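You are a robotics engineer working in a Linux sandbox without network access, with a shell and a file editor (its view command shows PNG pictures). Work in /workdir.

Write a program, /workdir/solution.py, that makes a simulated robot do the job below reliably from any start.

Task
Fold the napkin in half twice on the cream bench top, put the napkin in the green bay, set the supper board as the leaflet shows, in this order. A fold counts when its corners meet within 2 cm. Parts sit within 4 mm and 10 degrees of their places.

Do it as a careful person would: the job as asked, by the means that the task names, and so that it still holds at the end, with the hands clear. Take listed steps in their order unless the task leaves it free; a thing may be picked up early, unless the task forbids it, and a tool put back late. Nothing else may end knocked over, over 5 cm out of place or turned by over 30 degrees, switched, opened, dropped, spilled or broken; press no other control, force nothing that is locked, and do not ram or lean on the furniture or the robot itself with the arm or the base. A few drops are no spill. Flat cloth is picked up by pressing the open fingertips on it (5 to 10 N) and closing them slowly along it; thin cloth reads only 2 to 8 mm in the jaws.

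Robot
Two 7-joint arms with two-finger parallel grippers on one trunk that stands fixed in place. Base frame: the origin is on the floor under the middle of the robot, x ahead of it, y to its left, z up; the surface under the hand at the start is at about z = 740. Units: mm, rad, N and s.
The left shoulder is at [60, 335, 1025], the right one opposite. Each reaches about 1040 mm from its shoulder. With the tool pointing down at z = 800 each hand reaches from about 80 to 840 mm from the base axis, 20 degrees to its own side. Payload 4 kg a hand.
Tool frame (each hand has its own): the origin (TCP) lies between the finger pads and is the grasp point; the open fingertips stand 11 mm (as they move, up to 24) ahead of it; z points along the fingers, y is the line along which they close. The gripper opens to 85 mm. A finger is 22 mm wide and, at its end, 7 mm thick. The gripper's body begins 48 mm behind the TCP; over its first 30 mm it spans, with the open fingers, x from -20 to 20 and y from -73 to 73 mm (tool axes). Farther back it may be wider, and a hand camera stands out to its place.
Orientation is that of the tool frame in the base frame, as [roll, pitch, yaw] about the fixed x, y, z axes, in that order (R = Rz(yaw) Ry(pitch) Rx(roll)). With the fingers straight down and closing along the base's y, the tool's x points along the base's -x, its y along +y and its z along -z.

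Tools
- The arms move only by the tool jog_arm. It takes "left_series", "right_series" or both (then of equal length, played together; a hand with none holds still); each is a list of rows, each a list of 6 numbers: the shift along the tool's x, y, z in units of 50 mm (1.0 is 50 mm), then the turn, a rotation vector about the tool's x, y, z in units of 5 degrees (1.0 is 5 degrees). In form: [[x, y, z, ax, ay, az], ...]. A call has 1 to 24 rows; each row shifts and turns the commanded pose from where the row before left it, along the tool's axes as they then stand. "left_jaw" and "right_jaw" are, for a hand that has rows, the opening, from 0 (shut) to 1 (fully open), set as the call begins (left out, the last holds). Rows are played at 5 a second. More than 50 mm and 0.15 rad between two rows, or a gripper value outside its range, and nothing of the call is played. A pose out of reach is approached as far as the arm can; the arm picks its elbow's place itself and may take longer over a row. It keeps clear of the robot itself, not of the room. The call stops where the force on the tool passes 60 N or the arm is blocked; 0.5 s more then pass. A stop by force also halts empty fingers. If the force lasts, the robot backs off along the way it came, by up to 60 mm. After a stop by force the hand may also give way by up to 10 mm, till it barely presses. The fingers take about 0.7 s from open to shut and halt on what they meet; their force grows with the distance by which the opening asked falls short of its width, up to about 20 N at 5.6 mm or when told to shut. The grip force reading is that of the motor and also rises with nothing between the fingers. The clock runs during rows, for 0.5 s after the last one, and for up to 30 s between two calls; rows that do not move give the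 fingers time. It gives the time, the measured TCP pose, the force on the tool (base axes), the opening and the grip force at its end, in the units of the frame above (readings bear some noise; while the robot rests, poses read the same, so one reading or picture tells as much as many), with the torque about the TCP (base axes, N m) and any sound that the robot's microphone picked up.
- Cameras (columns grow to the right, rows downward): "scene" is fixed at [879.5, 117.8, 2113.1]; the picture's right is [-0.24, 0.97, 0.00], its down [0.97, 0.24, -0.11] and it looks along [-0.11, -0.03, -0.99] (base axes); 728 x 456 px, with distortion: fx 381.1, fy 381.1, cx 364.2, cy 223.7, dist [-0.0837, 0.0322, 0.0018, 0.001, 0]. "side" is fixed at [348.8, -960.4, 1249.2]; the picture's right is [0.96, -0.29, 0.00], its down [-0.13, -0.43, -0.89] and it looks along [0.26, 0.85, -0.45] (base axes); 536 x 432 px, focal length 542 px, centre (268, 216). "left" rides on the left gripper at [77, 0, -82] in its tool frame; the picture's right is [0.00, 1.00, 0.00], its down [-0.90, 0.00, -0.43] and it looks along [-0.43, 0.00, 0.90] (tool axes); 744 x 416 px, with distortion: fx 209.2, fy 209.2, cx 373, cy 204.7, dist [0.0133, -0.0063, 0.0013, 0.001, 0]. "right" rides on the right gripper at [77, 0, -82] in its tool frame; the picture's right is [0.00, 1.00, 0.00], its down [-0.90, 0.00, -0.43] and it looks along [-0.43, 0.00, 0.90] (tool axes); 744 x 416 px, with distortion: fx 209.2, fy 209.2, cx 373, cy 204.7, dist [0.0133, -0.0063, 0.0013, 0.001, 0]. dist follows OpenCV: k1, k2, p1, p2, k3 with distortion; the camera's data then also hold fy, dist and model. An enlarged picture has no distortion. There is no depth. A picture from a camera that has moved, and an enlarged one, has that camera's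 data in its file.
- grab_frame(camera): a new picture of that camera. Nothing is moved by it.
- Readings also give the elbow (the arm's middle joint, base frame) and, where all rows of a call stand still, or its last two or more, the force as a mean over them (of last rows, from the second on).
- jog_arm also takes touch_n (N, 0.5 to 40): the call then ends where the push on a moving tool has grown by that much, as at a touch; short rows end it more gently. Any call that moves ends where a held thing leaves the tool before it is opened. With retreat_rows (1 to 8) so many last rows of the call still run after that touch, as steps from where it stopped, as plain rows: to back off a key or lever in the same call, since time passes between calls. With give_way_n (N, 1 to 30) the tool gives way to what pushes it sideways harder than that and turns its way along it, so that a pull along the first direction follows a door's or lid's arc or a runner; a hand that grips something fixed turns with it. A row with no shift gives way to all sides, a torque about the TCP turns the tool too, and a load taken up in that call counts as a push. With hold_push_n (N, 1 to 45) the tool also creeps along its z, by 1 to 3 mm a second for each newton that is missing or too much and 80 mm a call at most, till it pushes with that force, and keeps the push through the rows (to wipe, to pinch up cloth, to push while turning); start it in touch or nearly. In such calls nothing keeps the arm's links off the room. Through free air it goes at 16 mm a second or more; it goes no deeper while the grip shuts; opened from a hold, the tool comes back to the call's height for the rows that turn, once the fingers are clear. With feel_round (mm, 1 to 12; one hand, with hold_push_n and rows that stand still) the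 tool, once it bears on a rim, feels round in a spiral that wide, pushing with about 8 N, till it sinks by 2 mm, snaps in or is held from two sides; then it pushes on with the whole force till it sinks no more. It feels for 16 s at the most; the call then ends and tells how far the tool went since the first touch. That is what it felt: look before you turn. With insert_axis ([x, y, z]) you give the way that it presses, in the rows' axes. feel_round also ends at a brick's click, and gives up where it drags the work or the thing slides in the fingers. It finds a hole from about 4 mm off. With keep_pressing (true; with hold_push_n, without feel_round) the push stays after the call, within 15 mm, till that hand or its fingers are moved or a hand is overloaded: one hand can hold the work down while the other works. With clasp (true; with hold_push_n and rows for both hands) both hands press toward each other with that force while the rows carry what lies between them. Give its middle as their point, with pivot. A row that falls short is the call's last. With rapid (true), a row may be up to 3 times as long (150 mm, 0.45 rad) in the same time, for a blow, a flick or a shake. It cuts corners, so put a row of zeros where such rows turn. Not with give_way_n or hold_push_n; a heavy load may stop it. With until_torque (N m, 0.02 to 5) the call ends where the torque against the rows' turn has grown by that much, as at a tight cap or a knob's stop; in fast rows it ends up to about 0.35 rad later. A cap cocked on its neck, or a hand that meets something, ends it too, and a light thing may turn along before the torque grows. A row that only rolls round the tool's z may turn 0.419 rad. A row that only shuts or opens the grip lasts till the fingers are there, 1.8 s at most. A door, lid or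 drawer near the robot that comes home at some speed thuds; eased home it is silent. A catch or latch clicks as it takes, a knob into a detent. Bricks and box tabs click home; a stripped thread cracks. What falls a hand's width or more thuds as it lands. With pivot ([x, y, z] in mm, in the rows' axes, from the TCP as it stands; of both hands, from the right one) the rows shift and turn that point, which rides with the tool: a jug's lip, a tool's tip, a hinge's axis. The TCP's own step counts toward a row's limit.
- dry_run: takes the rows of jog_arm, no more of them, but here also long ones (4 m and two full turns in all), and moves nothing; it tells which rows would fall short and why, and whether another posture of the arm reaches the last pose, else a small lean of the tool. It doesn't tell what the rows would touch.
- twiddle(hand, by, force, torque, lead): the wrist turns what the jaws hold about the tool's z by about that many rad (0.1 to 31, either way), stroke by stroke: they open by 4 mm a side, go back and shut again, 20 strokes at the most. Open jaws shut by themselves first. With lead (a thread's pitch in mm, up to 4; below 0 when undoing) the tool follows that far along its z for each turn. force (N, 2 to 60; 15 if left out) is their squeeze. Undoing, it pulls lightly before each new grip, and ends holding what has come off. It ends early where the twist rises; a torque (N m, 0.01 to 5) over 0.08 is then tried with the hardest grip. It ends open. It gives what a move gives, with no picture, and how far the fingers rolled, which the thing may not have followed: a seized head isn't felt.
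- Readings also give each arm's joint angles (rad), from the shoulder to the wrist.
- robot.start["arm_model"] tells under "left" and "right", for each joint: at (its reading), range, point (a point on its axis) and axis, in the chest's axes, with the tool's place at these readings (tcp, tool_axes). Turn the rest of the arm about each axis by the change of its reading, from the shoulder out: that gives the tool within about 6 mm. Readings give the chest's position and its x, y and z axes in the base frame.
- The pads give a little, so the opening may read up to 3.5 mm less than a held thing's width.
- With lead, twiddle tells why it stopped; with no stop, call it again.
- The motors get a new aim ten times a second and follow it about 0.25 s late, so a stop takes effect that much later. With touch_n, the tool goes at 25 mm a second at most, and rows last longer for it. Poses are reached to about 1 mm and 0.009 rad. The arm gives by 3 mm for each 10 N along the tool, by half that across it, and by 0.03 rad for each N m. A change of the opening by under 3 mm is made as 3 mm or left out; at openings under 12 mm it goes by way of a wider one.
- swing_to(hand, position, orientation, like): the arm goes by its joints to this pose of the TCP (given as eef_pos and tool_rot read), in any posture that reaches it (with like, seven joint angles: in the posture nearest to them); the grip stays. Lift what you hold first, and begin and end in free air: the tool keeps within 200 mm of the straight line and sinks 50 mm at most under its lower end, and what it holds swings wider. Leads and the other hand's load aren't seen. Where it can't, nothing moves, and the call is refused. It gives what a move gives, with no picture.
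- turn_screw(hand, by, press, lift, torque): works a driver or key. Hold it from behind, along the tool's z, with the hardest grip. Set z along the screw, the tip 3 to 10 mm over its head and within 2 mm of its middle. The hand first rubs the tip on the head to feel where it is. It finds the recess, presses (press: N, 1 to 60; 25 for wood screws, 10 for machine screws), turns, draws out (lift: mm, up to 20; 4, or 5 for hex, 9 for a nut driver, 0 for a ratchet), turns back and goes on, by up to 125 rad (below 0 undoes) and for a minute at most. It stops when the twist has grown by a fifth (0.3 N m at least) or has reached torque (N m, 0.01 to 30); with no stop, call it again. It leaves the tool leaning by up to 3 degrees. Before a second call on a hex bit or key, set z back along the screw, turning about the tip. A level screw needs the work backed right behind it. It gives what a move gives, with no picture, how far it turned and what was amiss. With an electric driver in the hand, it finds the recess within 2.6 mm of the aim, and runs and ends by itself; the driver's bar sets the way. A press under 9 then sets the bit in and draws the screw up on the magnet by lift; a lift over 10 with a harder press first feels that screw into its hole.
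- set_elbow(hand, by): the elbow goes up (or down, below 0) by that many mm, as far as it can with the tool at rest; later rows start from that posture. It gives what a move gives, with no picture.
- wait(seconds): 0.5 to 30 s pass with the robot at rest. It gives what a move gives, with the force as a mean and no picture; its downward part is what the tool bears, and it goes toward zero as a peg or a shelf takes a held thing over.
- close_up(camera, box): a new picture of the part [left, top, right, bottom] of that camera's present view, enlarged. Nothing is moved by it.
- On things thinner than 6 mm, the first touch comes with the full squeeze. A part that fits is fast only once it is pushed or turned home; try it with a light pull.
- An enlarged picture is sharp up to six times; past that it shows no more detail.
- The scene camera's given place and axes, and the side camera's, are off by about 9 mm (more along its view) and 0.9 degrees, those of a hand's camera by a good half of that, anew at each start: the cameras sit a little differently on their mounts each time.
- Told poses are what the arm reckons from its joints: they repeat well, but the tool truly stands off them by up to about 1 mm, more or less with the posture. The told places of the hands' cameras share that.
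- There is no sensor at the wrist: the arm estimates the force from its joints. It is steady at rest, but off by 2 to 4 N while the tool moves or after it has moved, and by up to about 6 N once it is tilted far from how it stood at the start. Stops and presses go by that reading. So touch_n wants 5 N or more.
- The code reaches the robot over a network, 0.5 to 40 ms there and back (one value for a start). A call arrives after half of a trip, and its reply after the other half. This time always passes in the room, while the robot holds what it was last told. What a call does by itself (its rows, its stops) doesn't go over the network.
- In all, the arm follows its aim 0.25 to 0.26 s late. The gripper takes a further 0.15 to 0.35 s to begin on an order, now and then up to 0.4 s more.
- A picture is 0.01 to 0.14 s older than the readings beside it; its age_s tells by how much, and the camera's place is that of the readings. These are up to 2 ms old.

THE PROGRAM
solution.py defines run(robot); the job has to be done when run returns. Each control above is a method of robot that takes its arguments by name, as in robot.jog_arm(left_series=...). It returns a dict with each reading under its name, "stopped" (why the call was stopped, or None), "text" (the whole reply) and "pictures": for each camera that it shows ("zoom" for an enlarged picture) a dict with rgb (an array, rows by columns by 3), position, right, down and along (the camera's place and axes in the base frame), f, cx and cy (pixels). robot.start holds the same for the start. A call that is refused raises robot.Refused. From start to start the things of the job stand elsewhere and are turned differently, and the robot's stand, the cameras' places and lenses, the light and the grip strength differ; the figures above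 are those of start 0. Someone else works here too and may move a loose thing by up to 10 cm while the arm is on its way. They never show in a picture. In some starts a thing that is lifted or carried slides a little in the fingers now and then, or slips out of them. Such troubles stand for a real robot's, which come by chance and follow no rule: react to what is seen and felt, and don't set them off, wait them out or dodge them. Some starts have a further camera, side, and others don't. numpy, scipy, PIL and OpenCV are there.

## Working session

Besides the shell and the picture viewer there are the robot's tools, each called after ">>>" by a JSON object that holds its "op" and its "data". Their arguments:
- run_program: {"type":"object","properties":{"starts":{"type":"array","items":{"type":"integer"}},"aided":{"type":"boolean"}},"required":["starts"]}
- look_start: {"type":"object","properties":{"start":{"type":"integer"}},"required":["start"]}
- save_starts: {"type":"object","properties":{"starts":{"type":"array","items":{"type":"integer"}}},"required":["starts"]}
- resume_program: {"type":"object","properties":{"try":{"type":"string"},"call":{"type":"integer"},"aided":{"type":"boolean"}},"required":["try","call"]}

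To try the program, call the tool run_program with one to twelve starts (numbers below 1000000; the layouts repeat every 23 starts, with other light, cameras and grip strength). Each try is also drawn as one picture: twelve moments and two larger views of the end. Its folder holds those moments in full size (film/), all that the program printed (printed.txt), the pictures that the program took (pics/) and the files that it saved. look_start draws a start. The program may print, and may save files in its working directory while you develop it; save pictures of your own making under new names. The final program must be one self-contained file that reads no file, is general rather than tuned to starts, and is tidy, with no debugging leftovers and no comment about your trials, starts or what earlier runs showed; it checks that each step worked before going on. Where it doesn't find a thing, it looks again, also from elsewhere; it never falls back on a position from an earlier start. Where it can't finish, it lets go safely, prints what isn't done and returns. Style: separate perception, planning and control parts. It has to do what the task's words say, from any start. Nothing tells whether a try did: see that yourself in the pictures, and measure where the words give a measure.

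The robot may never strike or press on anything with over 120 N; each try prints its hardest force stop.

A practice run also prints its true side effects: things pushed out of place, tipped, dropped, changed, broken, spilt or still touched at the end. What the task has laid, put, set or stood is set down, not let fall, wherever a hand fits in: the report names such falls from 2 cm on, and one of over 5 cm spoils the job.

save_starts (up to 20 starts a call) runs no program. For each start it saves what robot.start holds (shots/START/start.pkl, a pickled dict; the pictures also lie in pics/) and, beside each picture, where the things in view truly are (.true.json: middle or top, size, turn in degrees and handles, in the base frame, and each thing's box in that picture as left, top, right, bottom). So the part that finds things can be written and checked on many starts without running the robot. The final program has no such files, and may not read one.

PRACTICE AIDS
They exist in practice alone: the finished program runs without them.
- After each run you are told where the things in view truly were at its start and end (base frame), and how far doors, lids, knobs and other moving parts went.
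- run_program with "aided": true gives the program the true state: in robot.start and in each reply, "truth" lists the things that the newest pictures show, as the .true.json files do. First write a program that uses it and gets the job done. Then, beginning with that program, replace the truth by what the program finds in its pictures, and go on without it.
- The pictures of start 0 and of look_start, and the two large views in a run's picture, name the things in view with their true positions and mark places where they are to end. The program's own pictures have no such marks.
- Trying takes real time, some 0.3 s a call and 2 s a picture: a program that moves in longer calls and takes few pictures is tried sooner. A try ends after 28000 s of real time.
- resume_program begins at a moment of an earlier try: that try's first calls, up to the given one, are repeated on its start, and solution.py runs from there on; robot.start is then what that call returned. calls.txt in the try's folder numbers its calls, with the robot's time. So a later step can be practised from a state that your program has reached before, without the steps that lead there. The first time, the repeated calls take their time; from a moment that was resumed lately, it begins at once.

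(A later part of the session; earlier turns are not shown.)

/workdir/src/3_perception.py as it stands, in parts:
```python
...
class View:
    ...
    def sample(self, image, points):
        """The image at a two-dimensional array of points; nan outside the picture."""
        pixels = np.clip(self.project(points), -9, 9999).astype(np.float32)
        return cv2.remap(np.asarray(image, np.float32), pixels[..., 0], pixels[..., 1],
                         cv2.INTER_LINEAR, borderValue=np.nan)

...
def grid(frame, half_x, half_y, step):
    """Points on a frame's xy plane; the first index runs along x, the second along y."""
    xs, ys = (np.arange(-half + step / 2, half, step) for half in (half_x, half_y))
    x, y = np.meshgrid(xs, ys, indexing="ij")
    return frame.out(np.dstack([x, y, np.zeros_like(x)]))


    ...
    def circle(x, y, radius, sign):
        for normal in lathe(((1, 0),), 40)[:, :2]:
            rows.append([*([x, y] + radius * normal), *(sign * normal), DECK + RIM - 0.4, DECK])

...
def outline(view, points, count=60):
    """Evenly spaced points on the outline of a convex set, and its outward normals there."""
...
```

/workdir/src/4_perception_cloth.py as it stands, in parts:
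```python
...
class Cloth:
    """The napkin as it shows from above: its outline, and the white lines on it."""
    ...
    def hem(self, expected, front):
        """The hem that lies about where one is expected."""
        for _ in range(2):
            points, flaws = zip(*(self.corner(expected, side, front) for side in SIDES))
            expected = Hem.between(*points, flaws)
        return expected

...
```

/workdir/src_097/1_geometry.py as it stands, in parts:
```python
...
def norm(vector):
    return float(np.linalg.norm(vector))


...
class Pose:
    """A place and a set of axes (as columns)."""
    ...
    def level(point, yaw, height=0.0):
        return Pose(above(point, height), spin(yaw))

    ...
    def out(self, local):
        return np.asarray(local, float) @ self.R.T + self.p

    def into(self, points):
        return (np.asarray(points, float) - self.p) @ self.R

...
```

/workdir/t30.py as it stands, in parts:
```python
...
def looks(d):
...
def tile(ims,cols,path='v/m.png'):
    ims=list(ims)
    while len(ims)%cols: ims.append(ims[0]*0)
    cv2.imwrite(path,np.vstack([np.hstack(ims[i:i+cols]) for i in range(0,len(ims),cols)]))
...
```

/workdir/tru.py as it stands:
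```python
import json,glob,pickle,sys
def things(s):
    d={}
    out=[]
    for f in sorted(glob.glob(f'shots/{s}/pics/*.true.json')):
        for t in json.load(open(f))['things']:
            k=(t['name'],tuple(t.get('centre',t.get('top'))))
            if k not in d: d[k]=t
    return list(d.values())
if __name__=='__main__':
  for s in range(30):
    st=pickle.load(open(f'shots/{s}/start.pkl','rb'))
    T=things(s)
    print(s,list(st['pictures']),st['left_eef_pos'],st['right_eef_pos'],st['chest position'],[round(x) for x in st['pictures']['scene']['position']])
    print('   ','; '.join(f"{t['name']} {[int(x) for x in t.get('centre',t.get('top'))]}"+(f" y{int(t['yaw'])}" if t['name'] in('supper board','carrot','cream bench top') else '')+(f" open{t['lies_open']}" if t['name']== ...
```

View /workdir/v/m.png

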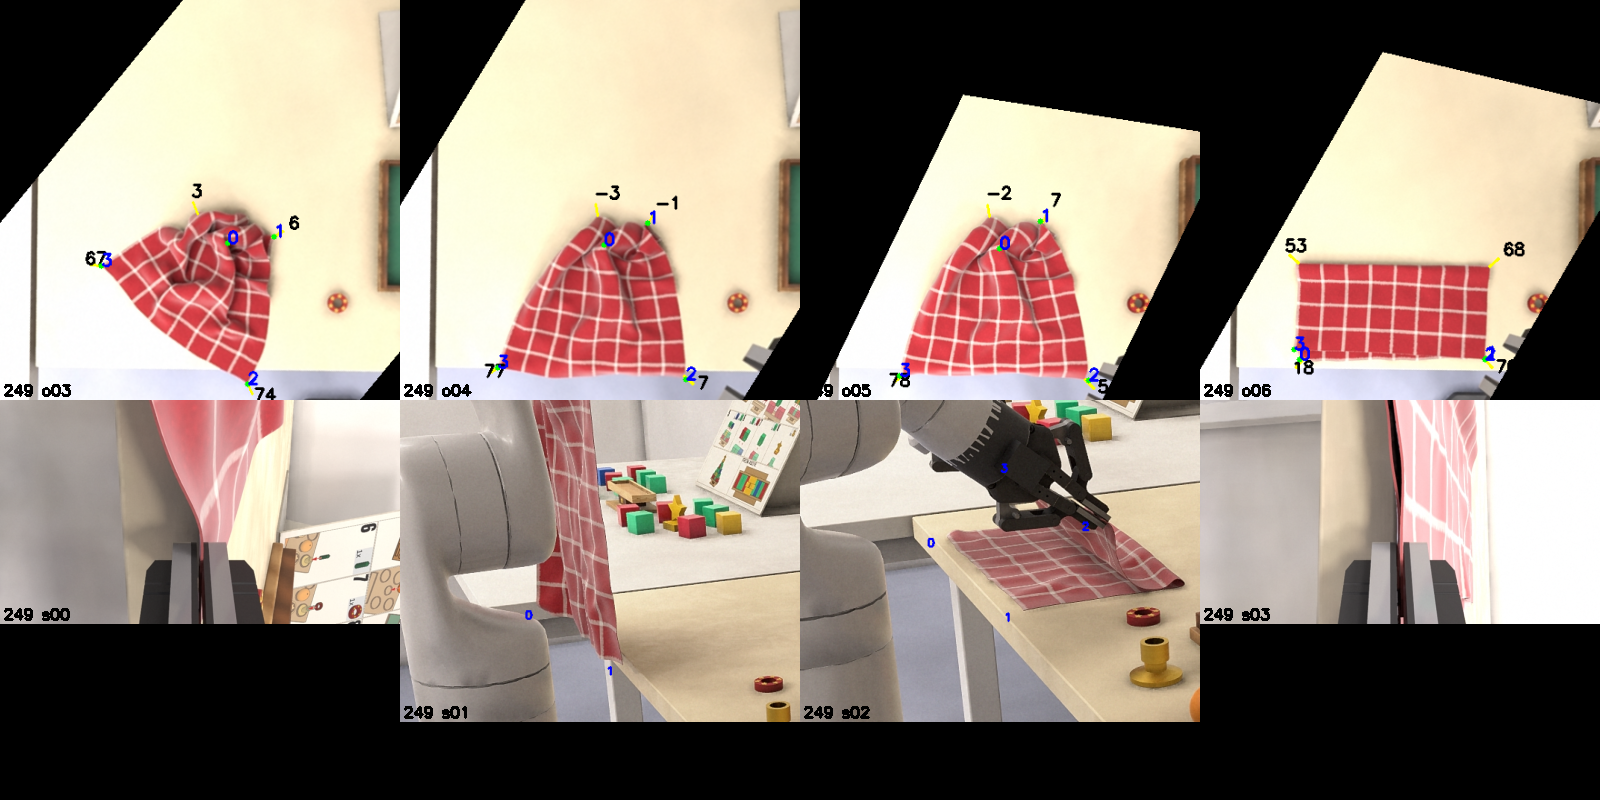

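```bash
cd /workdir && head -4 runs/111_start249/log.txt | cut -c1-330 | tail -2; grep "^front" runs/111_start249/log.txt; cat > t47.py <<'EOF'
exec(open('t30.py').read())
def get(d,names):
    return [k for k in looks(d) if k['name'] in names]
if __name__=='__main__':
    ims=[]
    for d,names in (('111_start249',('o05','o06')),('111_start226',('o05','o06'))):
        for k in get(d,names):
            v=k['view'](); fr=Pose.level(k['bench'].out([-250,340,0]),k['bench'].yaw,2); c=Cloth(v,fr,380)
            fr=Pose.level(k['bench'].out([-320,340,0]),k['bench'].yaw,2)
            pts=grid(fr,70,190,0.25)[::-1,::-1]
            im=np.nan_to_num(np.dstack([v.sample(v.rgb[...,j],pts) for j in (2,1,0)])).astype(np.uint8).copy()
            f=lambda P:(int((190-fr.into(P)[1])*4),int((70-fr.into(P)[0])*4))
            for q in c.outline[::2]: cv2.circle(im,f(q),1,(255,0,0),-1)
            for q in k['C']: cv2.circle(im,f(q),4,(0,160,0),-1)
            ims.append(cv2.resize(im,None,fx=.6,fy=.6,interpolation=cv2.INTER_AREA)); print(d,k['name'],fr.into(v.eye.p).round())
    tile(ims,2)
EOF
python3 t47.py
```

```text
CAL[(209.2, 422.2)] = {'scene': ([0.0, 0.0, 0.0, 0.0, 0.0, 0.0], [0.028, 0.056]), 'right': ([-3.1907, 0.4803, -16.8938, -0.7913, 0.9401, 0.9298], [-0.002, 0.041]), 'left': ([4.4993, 3.9107, -1.3577, 0.8891, -1.9029, 1.8444], [0.032, 0.06]), 'side': ([0.0, 0.0, 0.0, 0.0, 0.0, 0.0], [0.0, 0.0])}
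front (array([  0.4, 257.3,   0. ]), -0.11) [-0.6 -0.   0. ]
front (array([  0.4, 257.3,   0. ]), -0.11) [-0.6 -0.   0. ]
111_start249 o05 [ 18.   3. 421.]
111_start249 o06 [ 71.   0. 436.]
111_start226 o05 [ 11.   3. 406.]
111_start226 o06 [ 63.   2. 411.]
```

View /workdir/v/m.png

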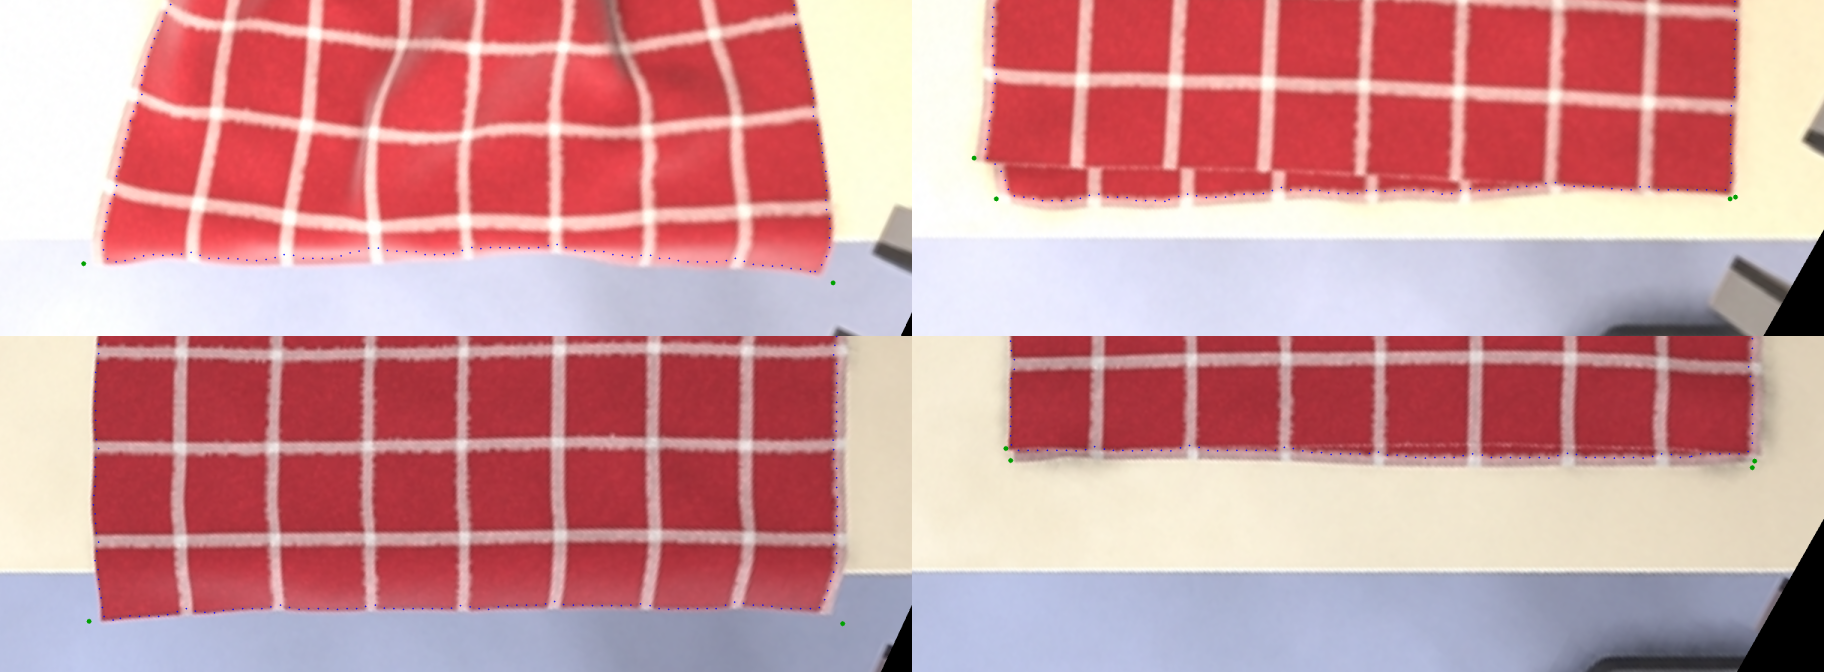

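```bash
cd /workdir && cat > st2.py <<'EOF'
import sys,re,glob,json
import numpy as np
def C(l):
    m=re.findall(r'\[\[-?\d+,-?\d+,-?\d+\].*\]\]',l); return np.array(json.loads(m[-1])) if m else None
def mx(c): return int(max(np.linalg.norm(a-b) for a in c for b in c))
for run in sys.argv[1:]:
  for d in sorted(glob.glob(f'runs/{run}_start*'),key=lambda d:int(d.split('start')[1])):
    try: L=open(d+'/log.txt').read().split('\n')
    except OSError: continue
    out='';hem=None;takes=0
    for l in L:
        w=l.split()
        if not w: continue
        c=C(l)
        if re.match(r'o\d\d ',l): share=w[3]; hem=None if 'CUT' not in l and hem is None else hem
        if w[0]=='hems' and w[1]!='None': hem=np.array(eval(re.search(r'(\[\[.*?\]\])',l).group(1))); src='w'
        if w[0]=='hem': hem=np.array(eval(re.search(r'(\[\[.*?\]\])',l).group(1))); src='s'
        if w[0]=='TAKEN': takes+=1; sh=share
        if w[0]=='shut': shut=c
        if w[0]=='lower': low=np.array(eval(re.search(r'(\[\[.*?\]\])',l).group(1))); lowt=c
        if w[0]=='FOLD1' and c is not None:
            top=sorted([k for k in range(4) if lowt[k,2]>40],key=lambda k:-lowt[k,1]); bot=sorted([k for k in range(4) if lowt[k,2]<=40],key=lambda k:-lowt[k,1])
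            g=(c[top]-c[bot]); fl=[int(float(x)) for x in l.split('[')[1].split(']')[0].split()]
            out+='n%d sh%s %s half%.0f topErr%s lowErr%s gap%s=%d meas%s'%(takes,sh,src,np.linalg.norm(hem[0]-hem[1])/2,(shut[top,:2]-hem).astype(int).tolist(),(lowt[bot,:2]-low).astype(int).tolist(),g[:,:2].tolist(),np.linalg.norm(g,axis=1).max(),fl[:2])
        if w[0]=='FOLD2' and c is not None: out+=' F2=%d'%mx(c)
        if w[:2]==['in','bay'] and c is not None: out+=' B=%d'%mx(c)
    if out: print(d[5:].replace('start',''),out.replace(', ',',')[:170])
EOF
python3 st2.py 091 092 093 111
```

```text
091_1 n1 sh0.80 s half154 topErr[[0,1],[5,0]] lowErr[[-4,0],[-8,1]] gap[[8,0],[9,-2]]=11 meas[3,6] F2=15
091_2 n1 sh0.82 s half154 topErr[[-2,2],[0,-4]] lowErr[[-4,2],[-6,-1]] gap[[3,2],[2,-1]]=3 meas[3,1] F2=9 B=7
091_3 n2 sh0.56 s half148 topErr[[0,5],[0,-5]] lowErr[[-3,0],[-2,-7]] gap[[1,3],[-2,5]]=6 meas[2,1] F2=7 B=8
091_4 n1 sh0.79 s half155 topErr[[1,0],[4,-4]] lowErr[[-4,2],[-5,-4]] gap[[6,-1],[4,1]]=10 meas[2,2] F2=25 B=12
091_5 n1 sh0.87 s half155 topErr[[2,4],[-1,0]] lowErr[[-4,0],[-5,-2]] gap[[10,7],[3,-2]]=15 meas[10,2] F2=21 B=25
091_6 n1 sh0.79 s half154 topErr[[1,2],[1,-3]] lowErr[[-5,2],[-4,-2]] gap[[8,-1],[5,-2]]=8 meas[2,2] F2=11 B=13
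091_7 n1 sh0.83 s half152 topErr[[1,1],[1,-4]] lowErr[[-7,2],[-5,-4]] gap[[7,1],[1,1]]=7 meas[2,2] F2=5 B=4
091_8 n1 sh0.82 s half155 topErr[[1,1],[2,-3]] lowErr[[-4,2],[-5,-1]] gap[[7,-1],[5,-1]]=9 meas[4,3] F2=10 B=14
091_13 n1 sh0.80 s half153 topErr[[2,3],[0,-1]] lowErr[[-5,3],[-6,-3]] gap[[7,3],[5,0]]=7 meas[5,2] F2=9 B=10
091_18 n1 sh0.84 s half154 topErr[[0,1],[1,-3]] lowErr[[-5,3],[-6,-3]] gap[[5,0],[3,-1]]=5 meas[3,1] F2=3 B=7
091_19 n1 sh0.88 s half155 topErr[[1,2],[1,-1]] lowErr[[-5,3],[-4,-3]] gap[[7,2],[3,1]]=7 meas[2,0] F2=11
091_20 n1 sh0.85 s half148 topErr[[2,5],[2,-1]] lowErr[[-4,5],[-4,-4]] gap[[11,0],[5,1]]=11 meas[5,2] F2=17
092_46 n1 sh0.82 s half155 topErr[[0,-1],[0,-3]] lowErr[[-6,1],[-4,-4]] gap[[7,1],[1,0]]=7 meas[2,1] F2=9 B=11
092_47 n1 sh0.81 s half154 topErr[[-3,2],[0,-1]] lowErr[[-7,0],[-6,-4]] gap[[10,3],[-1,0]]=12 meas[4,1] F2=15
092_51 n1 sh0.86 s half153 topErr[[0,1],[2,-6]] lowErr[[-4,2],[-4,-2]] gap[[6,2],[1,-3]]=7 meas[3,1] F2=6 B=16
092_55 n1 sh0.81 s half154 topErr[[-1,2],[2,-4]] lowErr[[-4,0],[-4,-6]] gap[[6,1],[1,1]]=6 meas[1,1] F2=15 B=15
092_56 n1 sh0.85 s half153 topErr[[0,1],[-2,-2]] lowErr[[-4,1],[-6,2]] gap[[3,0],[0,-3]]=6 meas[2,1] F2=15 B=13
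092_57 n1 sh0.83 s half154 topErr[[-3,1],[-1,-5]] lowErr[[-5,1],[-6,-7]] gap[[2,1],[0,2]]=3 meas[3,1] F2=8 B=4
092_58 n1 sh0.83 s half155 topErr[[-1,1],[-2,-2]] lowErr[[-5,1],[-5,-4]] gap[[6,0],[0,2]]=6 meas[1,1] F2=5 B=6
092_60 n1 sh0.85 s half153 topErr[[1,3],[1,-2]] lowErr[[-6,2],[-4,-3]] gap[[6,0],[4,-1]]=6 meas[2,1] F2=7 B=8
092_61 n1 sh0.81 s half155 topErr[[0,-1],[-1,-3]] lowErr[[-5,2],[-4,-3]] gap[[7,0],[2,-1]]=7 meas[3,1] F2=7 B=8
092_62 n1 sh0.84 s half155 topErr[[1,1],[0,-4]] lowErr[[-4,0],[-7,-3]] gap[[5,1],[3,-2]]=7 meas[2,1] F2=5 B=7
092_65 n1 sh0.88 s half154 topErr[[1,1],[0,-3]] lowErr[[-6,0],[-4,-5]] gap[[7,3],[2,1]]=7 meas[1,0] F2=7 B=15
092_66 n1 sh0.86 s half153 topErr[[-2,1],[5,-2]] lowErr[[-5,-1],[-3,-7]] gap[[7,1],[3,2]]=7 meas[1,1] F2=15 B=10
093_47 n1 sh0.80 s half155 topErr[[-2,-1],[4,-3]] lowErr[[-4,0],[-7,-3]] gap[[7,-2],[7,-3]]=7 meas[2,5] F2=12 B=12
093_56 n1 sh0.86 s half155 topErr[[1,0],[0,-3]] lowErr[[-3,2],[-5,0]] gap[[1,-1],[1,-3]]=5 meas[3,1] F2=7 B=5
093_71 n1 sh0.83 s half154 topErr[[-1,2],[0,-2]] lowErr[[-6,1],[-6,-2]] gap[[6,2],[1,1]]=6 meas[2,1] F2=5 B=6
093_72 n2 sh0.54 s half149 topErr[[-1,6],[-2,-2]] lowErr[[-3,-1],[-1,-6]] gap[[6,3],[-1,4]]=6 meas[2,0] F2=8 B=5
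093_73 n1 sh0.81 s half155 topErr[[0,1],[4,-4]] lowErr[[-5,0],[-6,-2]] gap[[8,0],[6,1]]=10 meas[4,4] F2=19 B=10
093_75 n1 sh0.80 s half155 topErr[[0,3],[0,-3]] lowErr[[-6,0],[-4,-3]] gap[[8,3],[-2,2]]=9 meas[2,2] F2=7 B=9
093_76 n1 sh0.82 s half153 topErr[[-1,1],[0,-1]] lowErr[[-3,1],[-5,1]] gap[[3,1],[-1,0]]=3 meas[3,2] F2=9 B=6
093_77 n1 sh0.84 s half155 topErr[[1,-1],[1,-3]] lowErr[[-5,3],[-6,-2]] gap[[8,-1],[2,4]]=9 meas[2,1] F2=19 B=14
093_82 n1 sh0.82 s half155 topErr[[1,-2],[-1,-2]] lowErr[[-5,4],[-4,-3]] gap[[6,1],[4,-1]]=6 meas[3,3] F2=9 B=11
093_84 n1 sh0.77 s half154 topErr[[2,2],[-4,2]] lowErr[[-5,2],[-5,-2]] gap[[8,2],[1,2]]=8 meas[2,1] F2=7 B=10
093_86 n1 sh0.77 s half153 topErr[[-1,1],[6,-9]] lowErr[[-2,2],[-4,-6]] gap[[2,0],[0,-1]]=4 meas[2,1] F2=10 B=5
093_89 n1 sh0.80 s half155 topErr[[-1,0],[1,2]] lowErr[[-4,2],[-3,-3]] gap[[3,-1],[2,2]]=4 meas[2,2] F2=9 B=8
111_208 n1 sh0.79 s half155 topErr[[-3,-2],[3,-3]] lowErr[[-5,3],[-6,-3]] gap[[6,-2],[1,0]]=8 meas[2,1] F2=8 B=7
111_210 n2 sh0.51 s half148 topErr[[5,4],[-3,0]] lowErr[[-2,-1],[0,-6]] gap[[8,6],[-2,7]]=10 meas[10,1] F2=12 B=11
111_211 n1 sh0.78 w half154 topErr[[-6,2],[-3,-5]] lowErr[[-4,1],[-6,-2]] gap[[5,1],[1,1]]=6 meas[2,1] F2=8 B=8
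111_212 n1 sh0.83 s half155 topErr[[1,1],[-2,1]] lowErr[[-7,0],[-6,-1]] gap[[7,5],[2,4]]=8 meas[3,1] F2=13 B=17
111_217 n1 sh0.91 w half154 topErr[[-4,-1],[-6,-5]] lowErr[[-5,1],[-6,-3]] gap[[4,-2],[1,-1]]=6 meas[1,2] F2=5 B=10
111_226 n1 sh0.90 s half154 topErr[[-1,1],[0,-4]] lowErr[[-5,2],[-6,-3]] gap[[5,2],[3,-2]]=7 meas[2,0] F2=6 B=9
111_231 n1 sh0.78 s half154 topErr[[0,0],[2,-3]] lowErr[[-2,3],[-7,-1]] gap[[5,-2],[7,-3]]=9 meas[2,5] F2=14 B=15
111_235 n1 sh0.82 s half155 topErr[[-1,1],[2,3]] lowErr[[-4,0],[-5,-2]] gap[[6,2],[5,2]]=6 meas[2,4] F2=9 B=10
111_249 n1 sh0.59 s half148 topErr[[10,11],[3,-5]] lowErr[[-5,1],[-6,-2]] gap[[18,10],[-1,1]]=20 meas[13,2] F2=174 F2=64
111_250 n1 sh0.77 s half152 topErr[[1,6],[7,-3]] lowErr[[-4,3],[-3,-2]] gap[[4,1],[1,-3]]=5 meas[2,5] F2=6 B=7
```

```bash
cd /workdir; ls; ls src; wc -l src/*.py
```

```text
__pycache__
cal031.pkl
cal036.pkl
cl.sh
clothlib.py
cm.py
cz.py
dev.py
dev_board.py
dev_carrot.py
dev_cloth.py
dev_full.py
dev_load.py
devlib.py
e105.py
e52.py
e55.py
e56.py
e57.py
e62.py
e63.py
e64.py
e67.py
e69.py
e70.py
e71.py
e72.py
e73.py
e74.py
e75.py
e76.py
e78.py
e80.py
e82.py
e83.py
e84.py
e85.py
e88.py
e90.py
e99.py
ed.py
ex.py
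exp.py
exp_fold2.py
facelib.py
final.py
geo.py
lg.py
lib0.py
log.txt
lx.sh
mk.sh
mont.py
om.py
p1.py
p2.py
p3.py
p4.py
p5.py
p6.py
pics
pk.py
runs
shots
sol_097.py
solution.py
src
src_073
src_077
src_079
src_082
src_085
src_086
src_088
src_091
src_092
src_097
st.py
st1.py
st2.py
start0
t1.py
t10.py
t11.py
t12.py
t13.py
t14.py
t15.py
t2.py
t20.py
t21.py
t22.py
t23.py
t24.py
t25.py
t26.py
t3.py
t30.py
t31.py
t32.py
t33.py
t34.py
t35.py
t36.py
t37.py
t38.py
t39.py
t4.py
t40.py
t41.py
t42.py
t43.py
t44.py
t45.py
t46.py
t47.py
t5.py
t6.py
t7.py
t8.py
t9.py
tru.py
v
zm.py
1_geometry.py
2_things.py
3_perception.py
4_perception_cloth.py
5_planning.py
6_planning_cloth.py
7_control.py
8_job_board.py
9_job_cloth.py
   132 src/1_geometry.py
   128 src/2_things.py
   429 src/3_perception.py
   244 src/4_perception_cloth.py
   230 src/5_planning.py
   413 src/6_planning_cloth.py
   248 src/7_control.py
   378 src/8_job_board.py
   431 src/9_job_cloth.py
  2633 total
```

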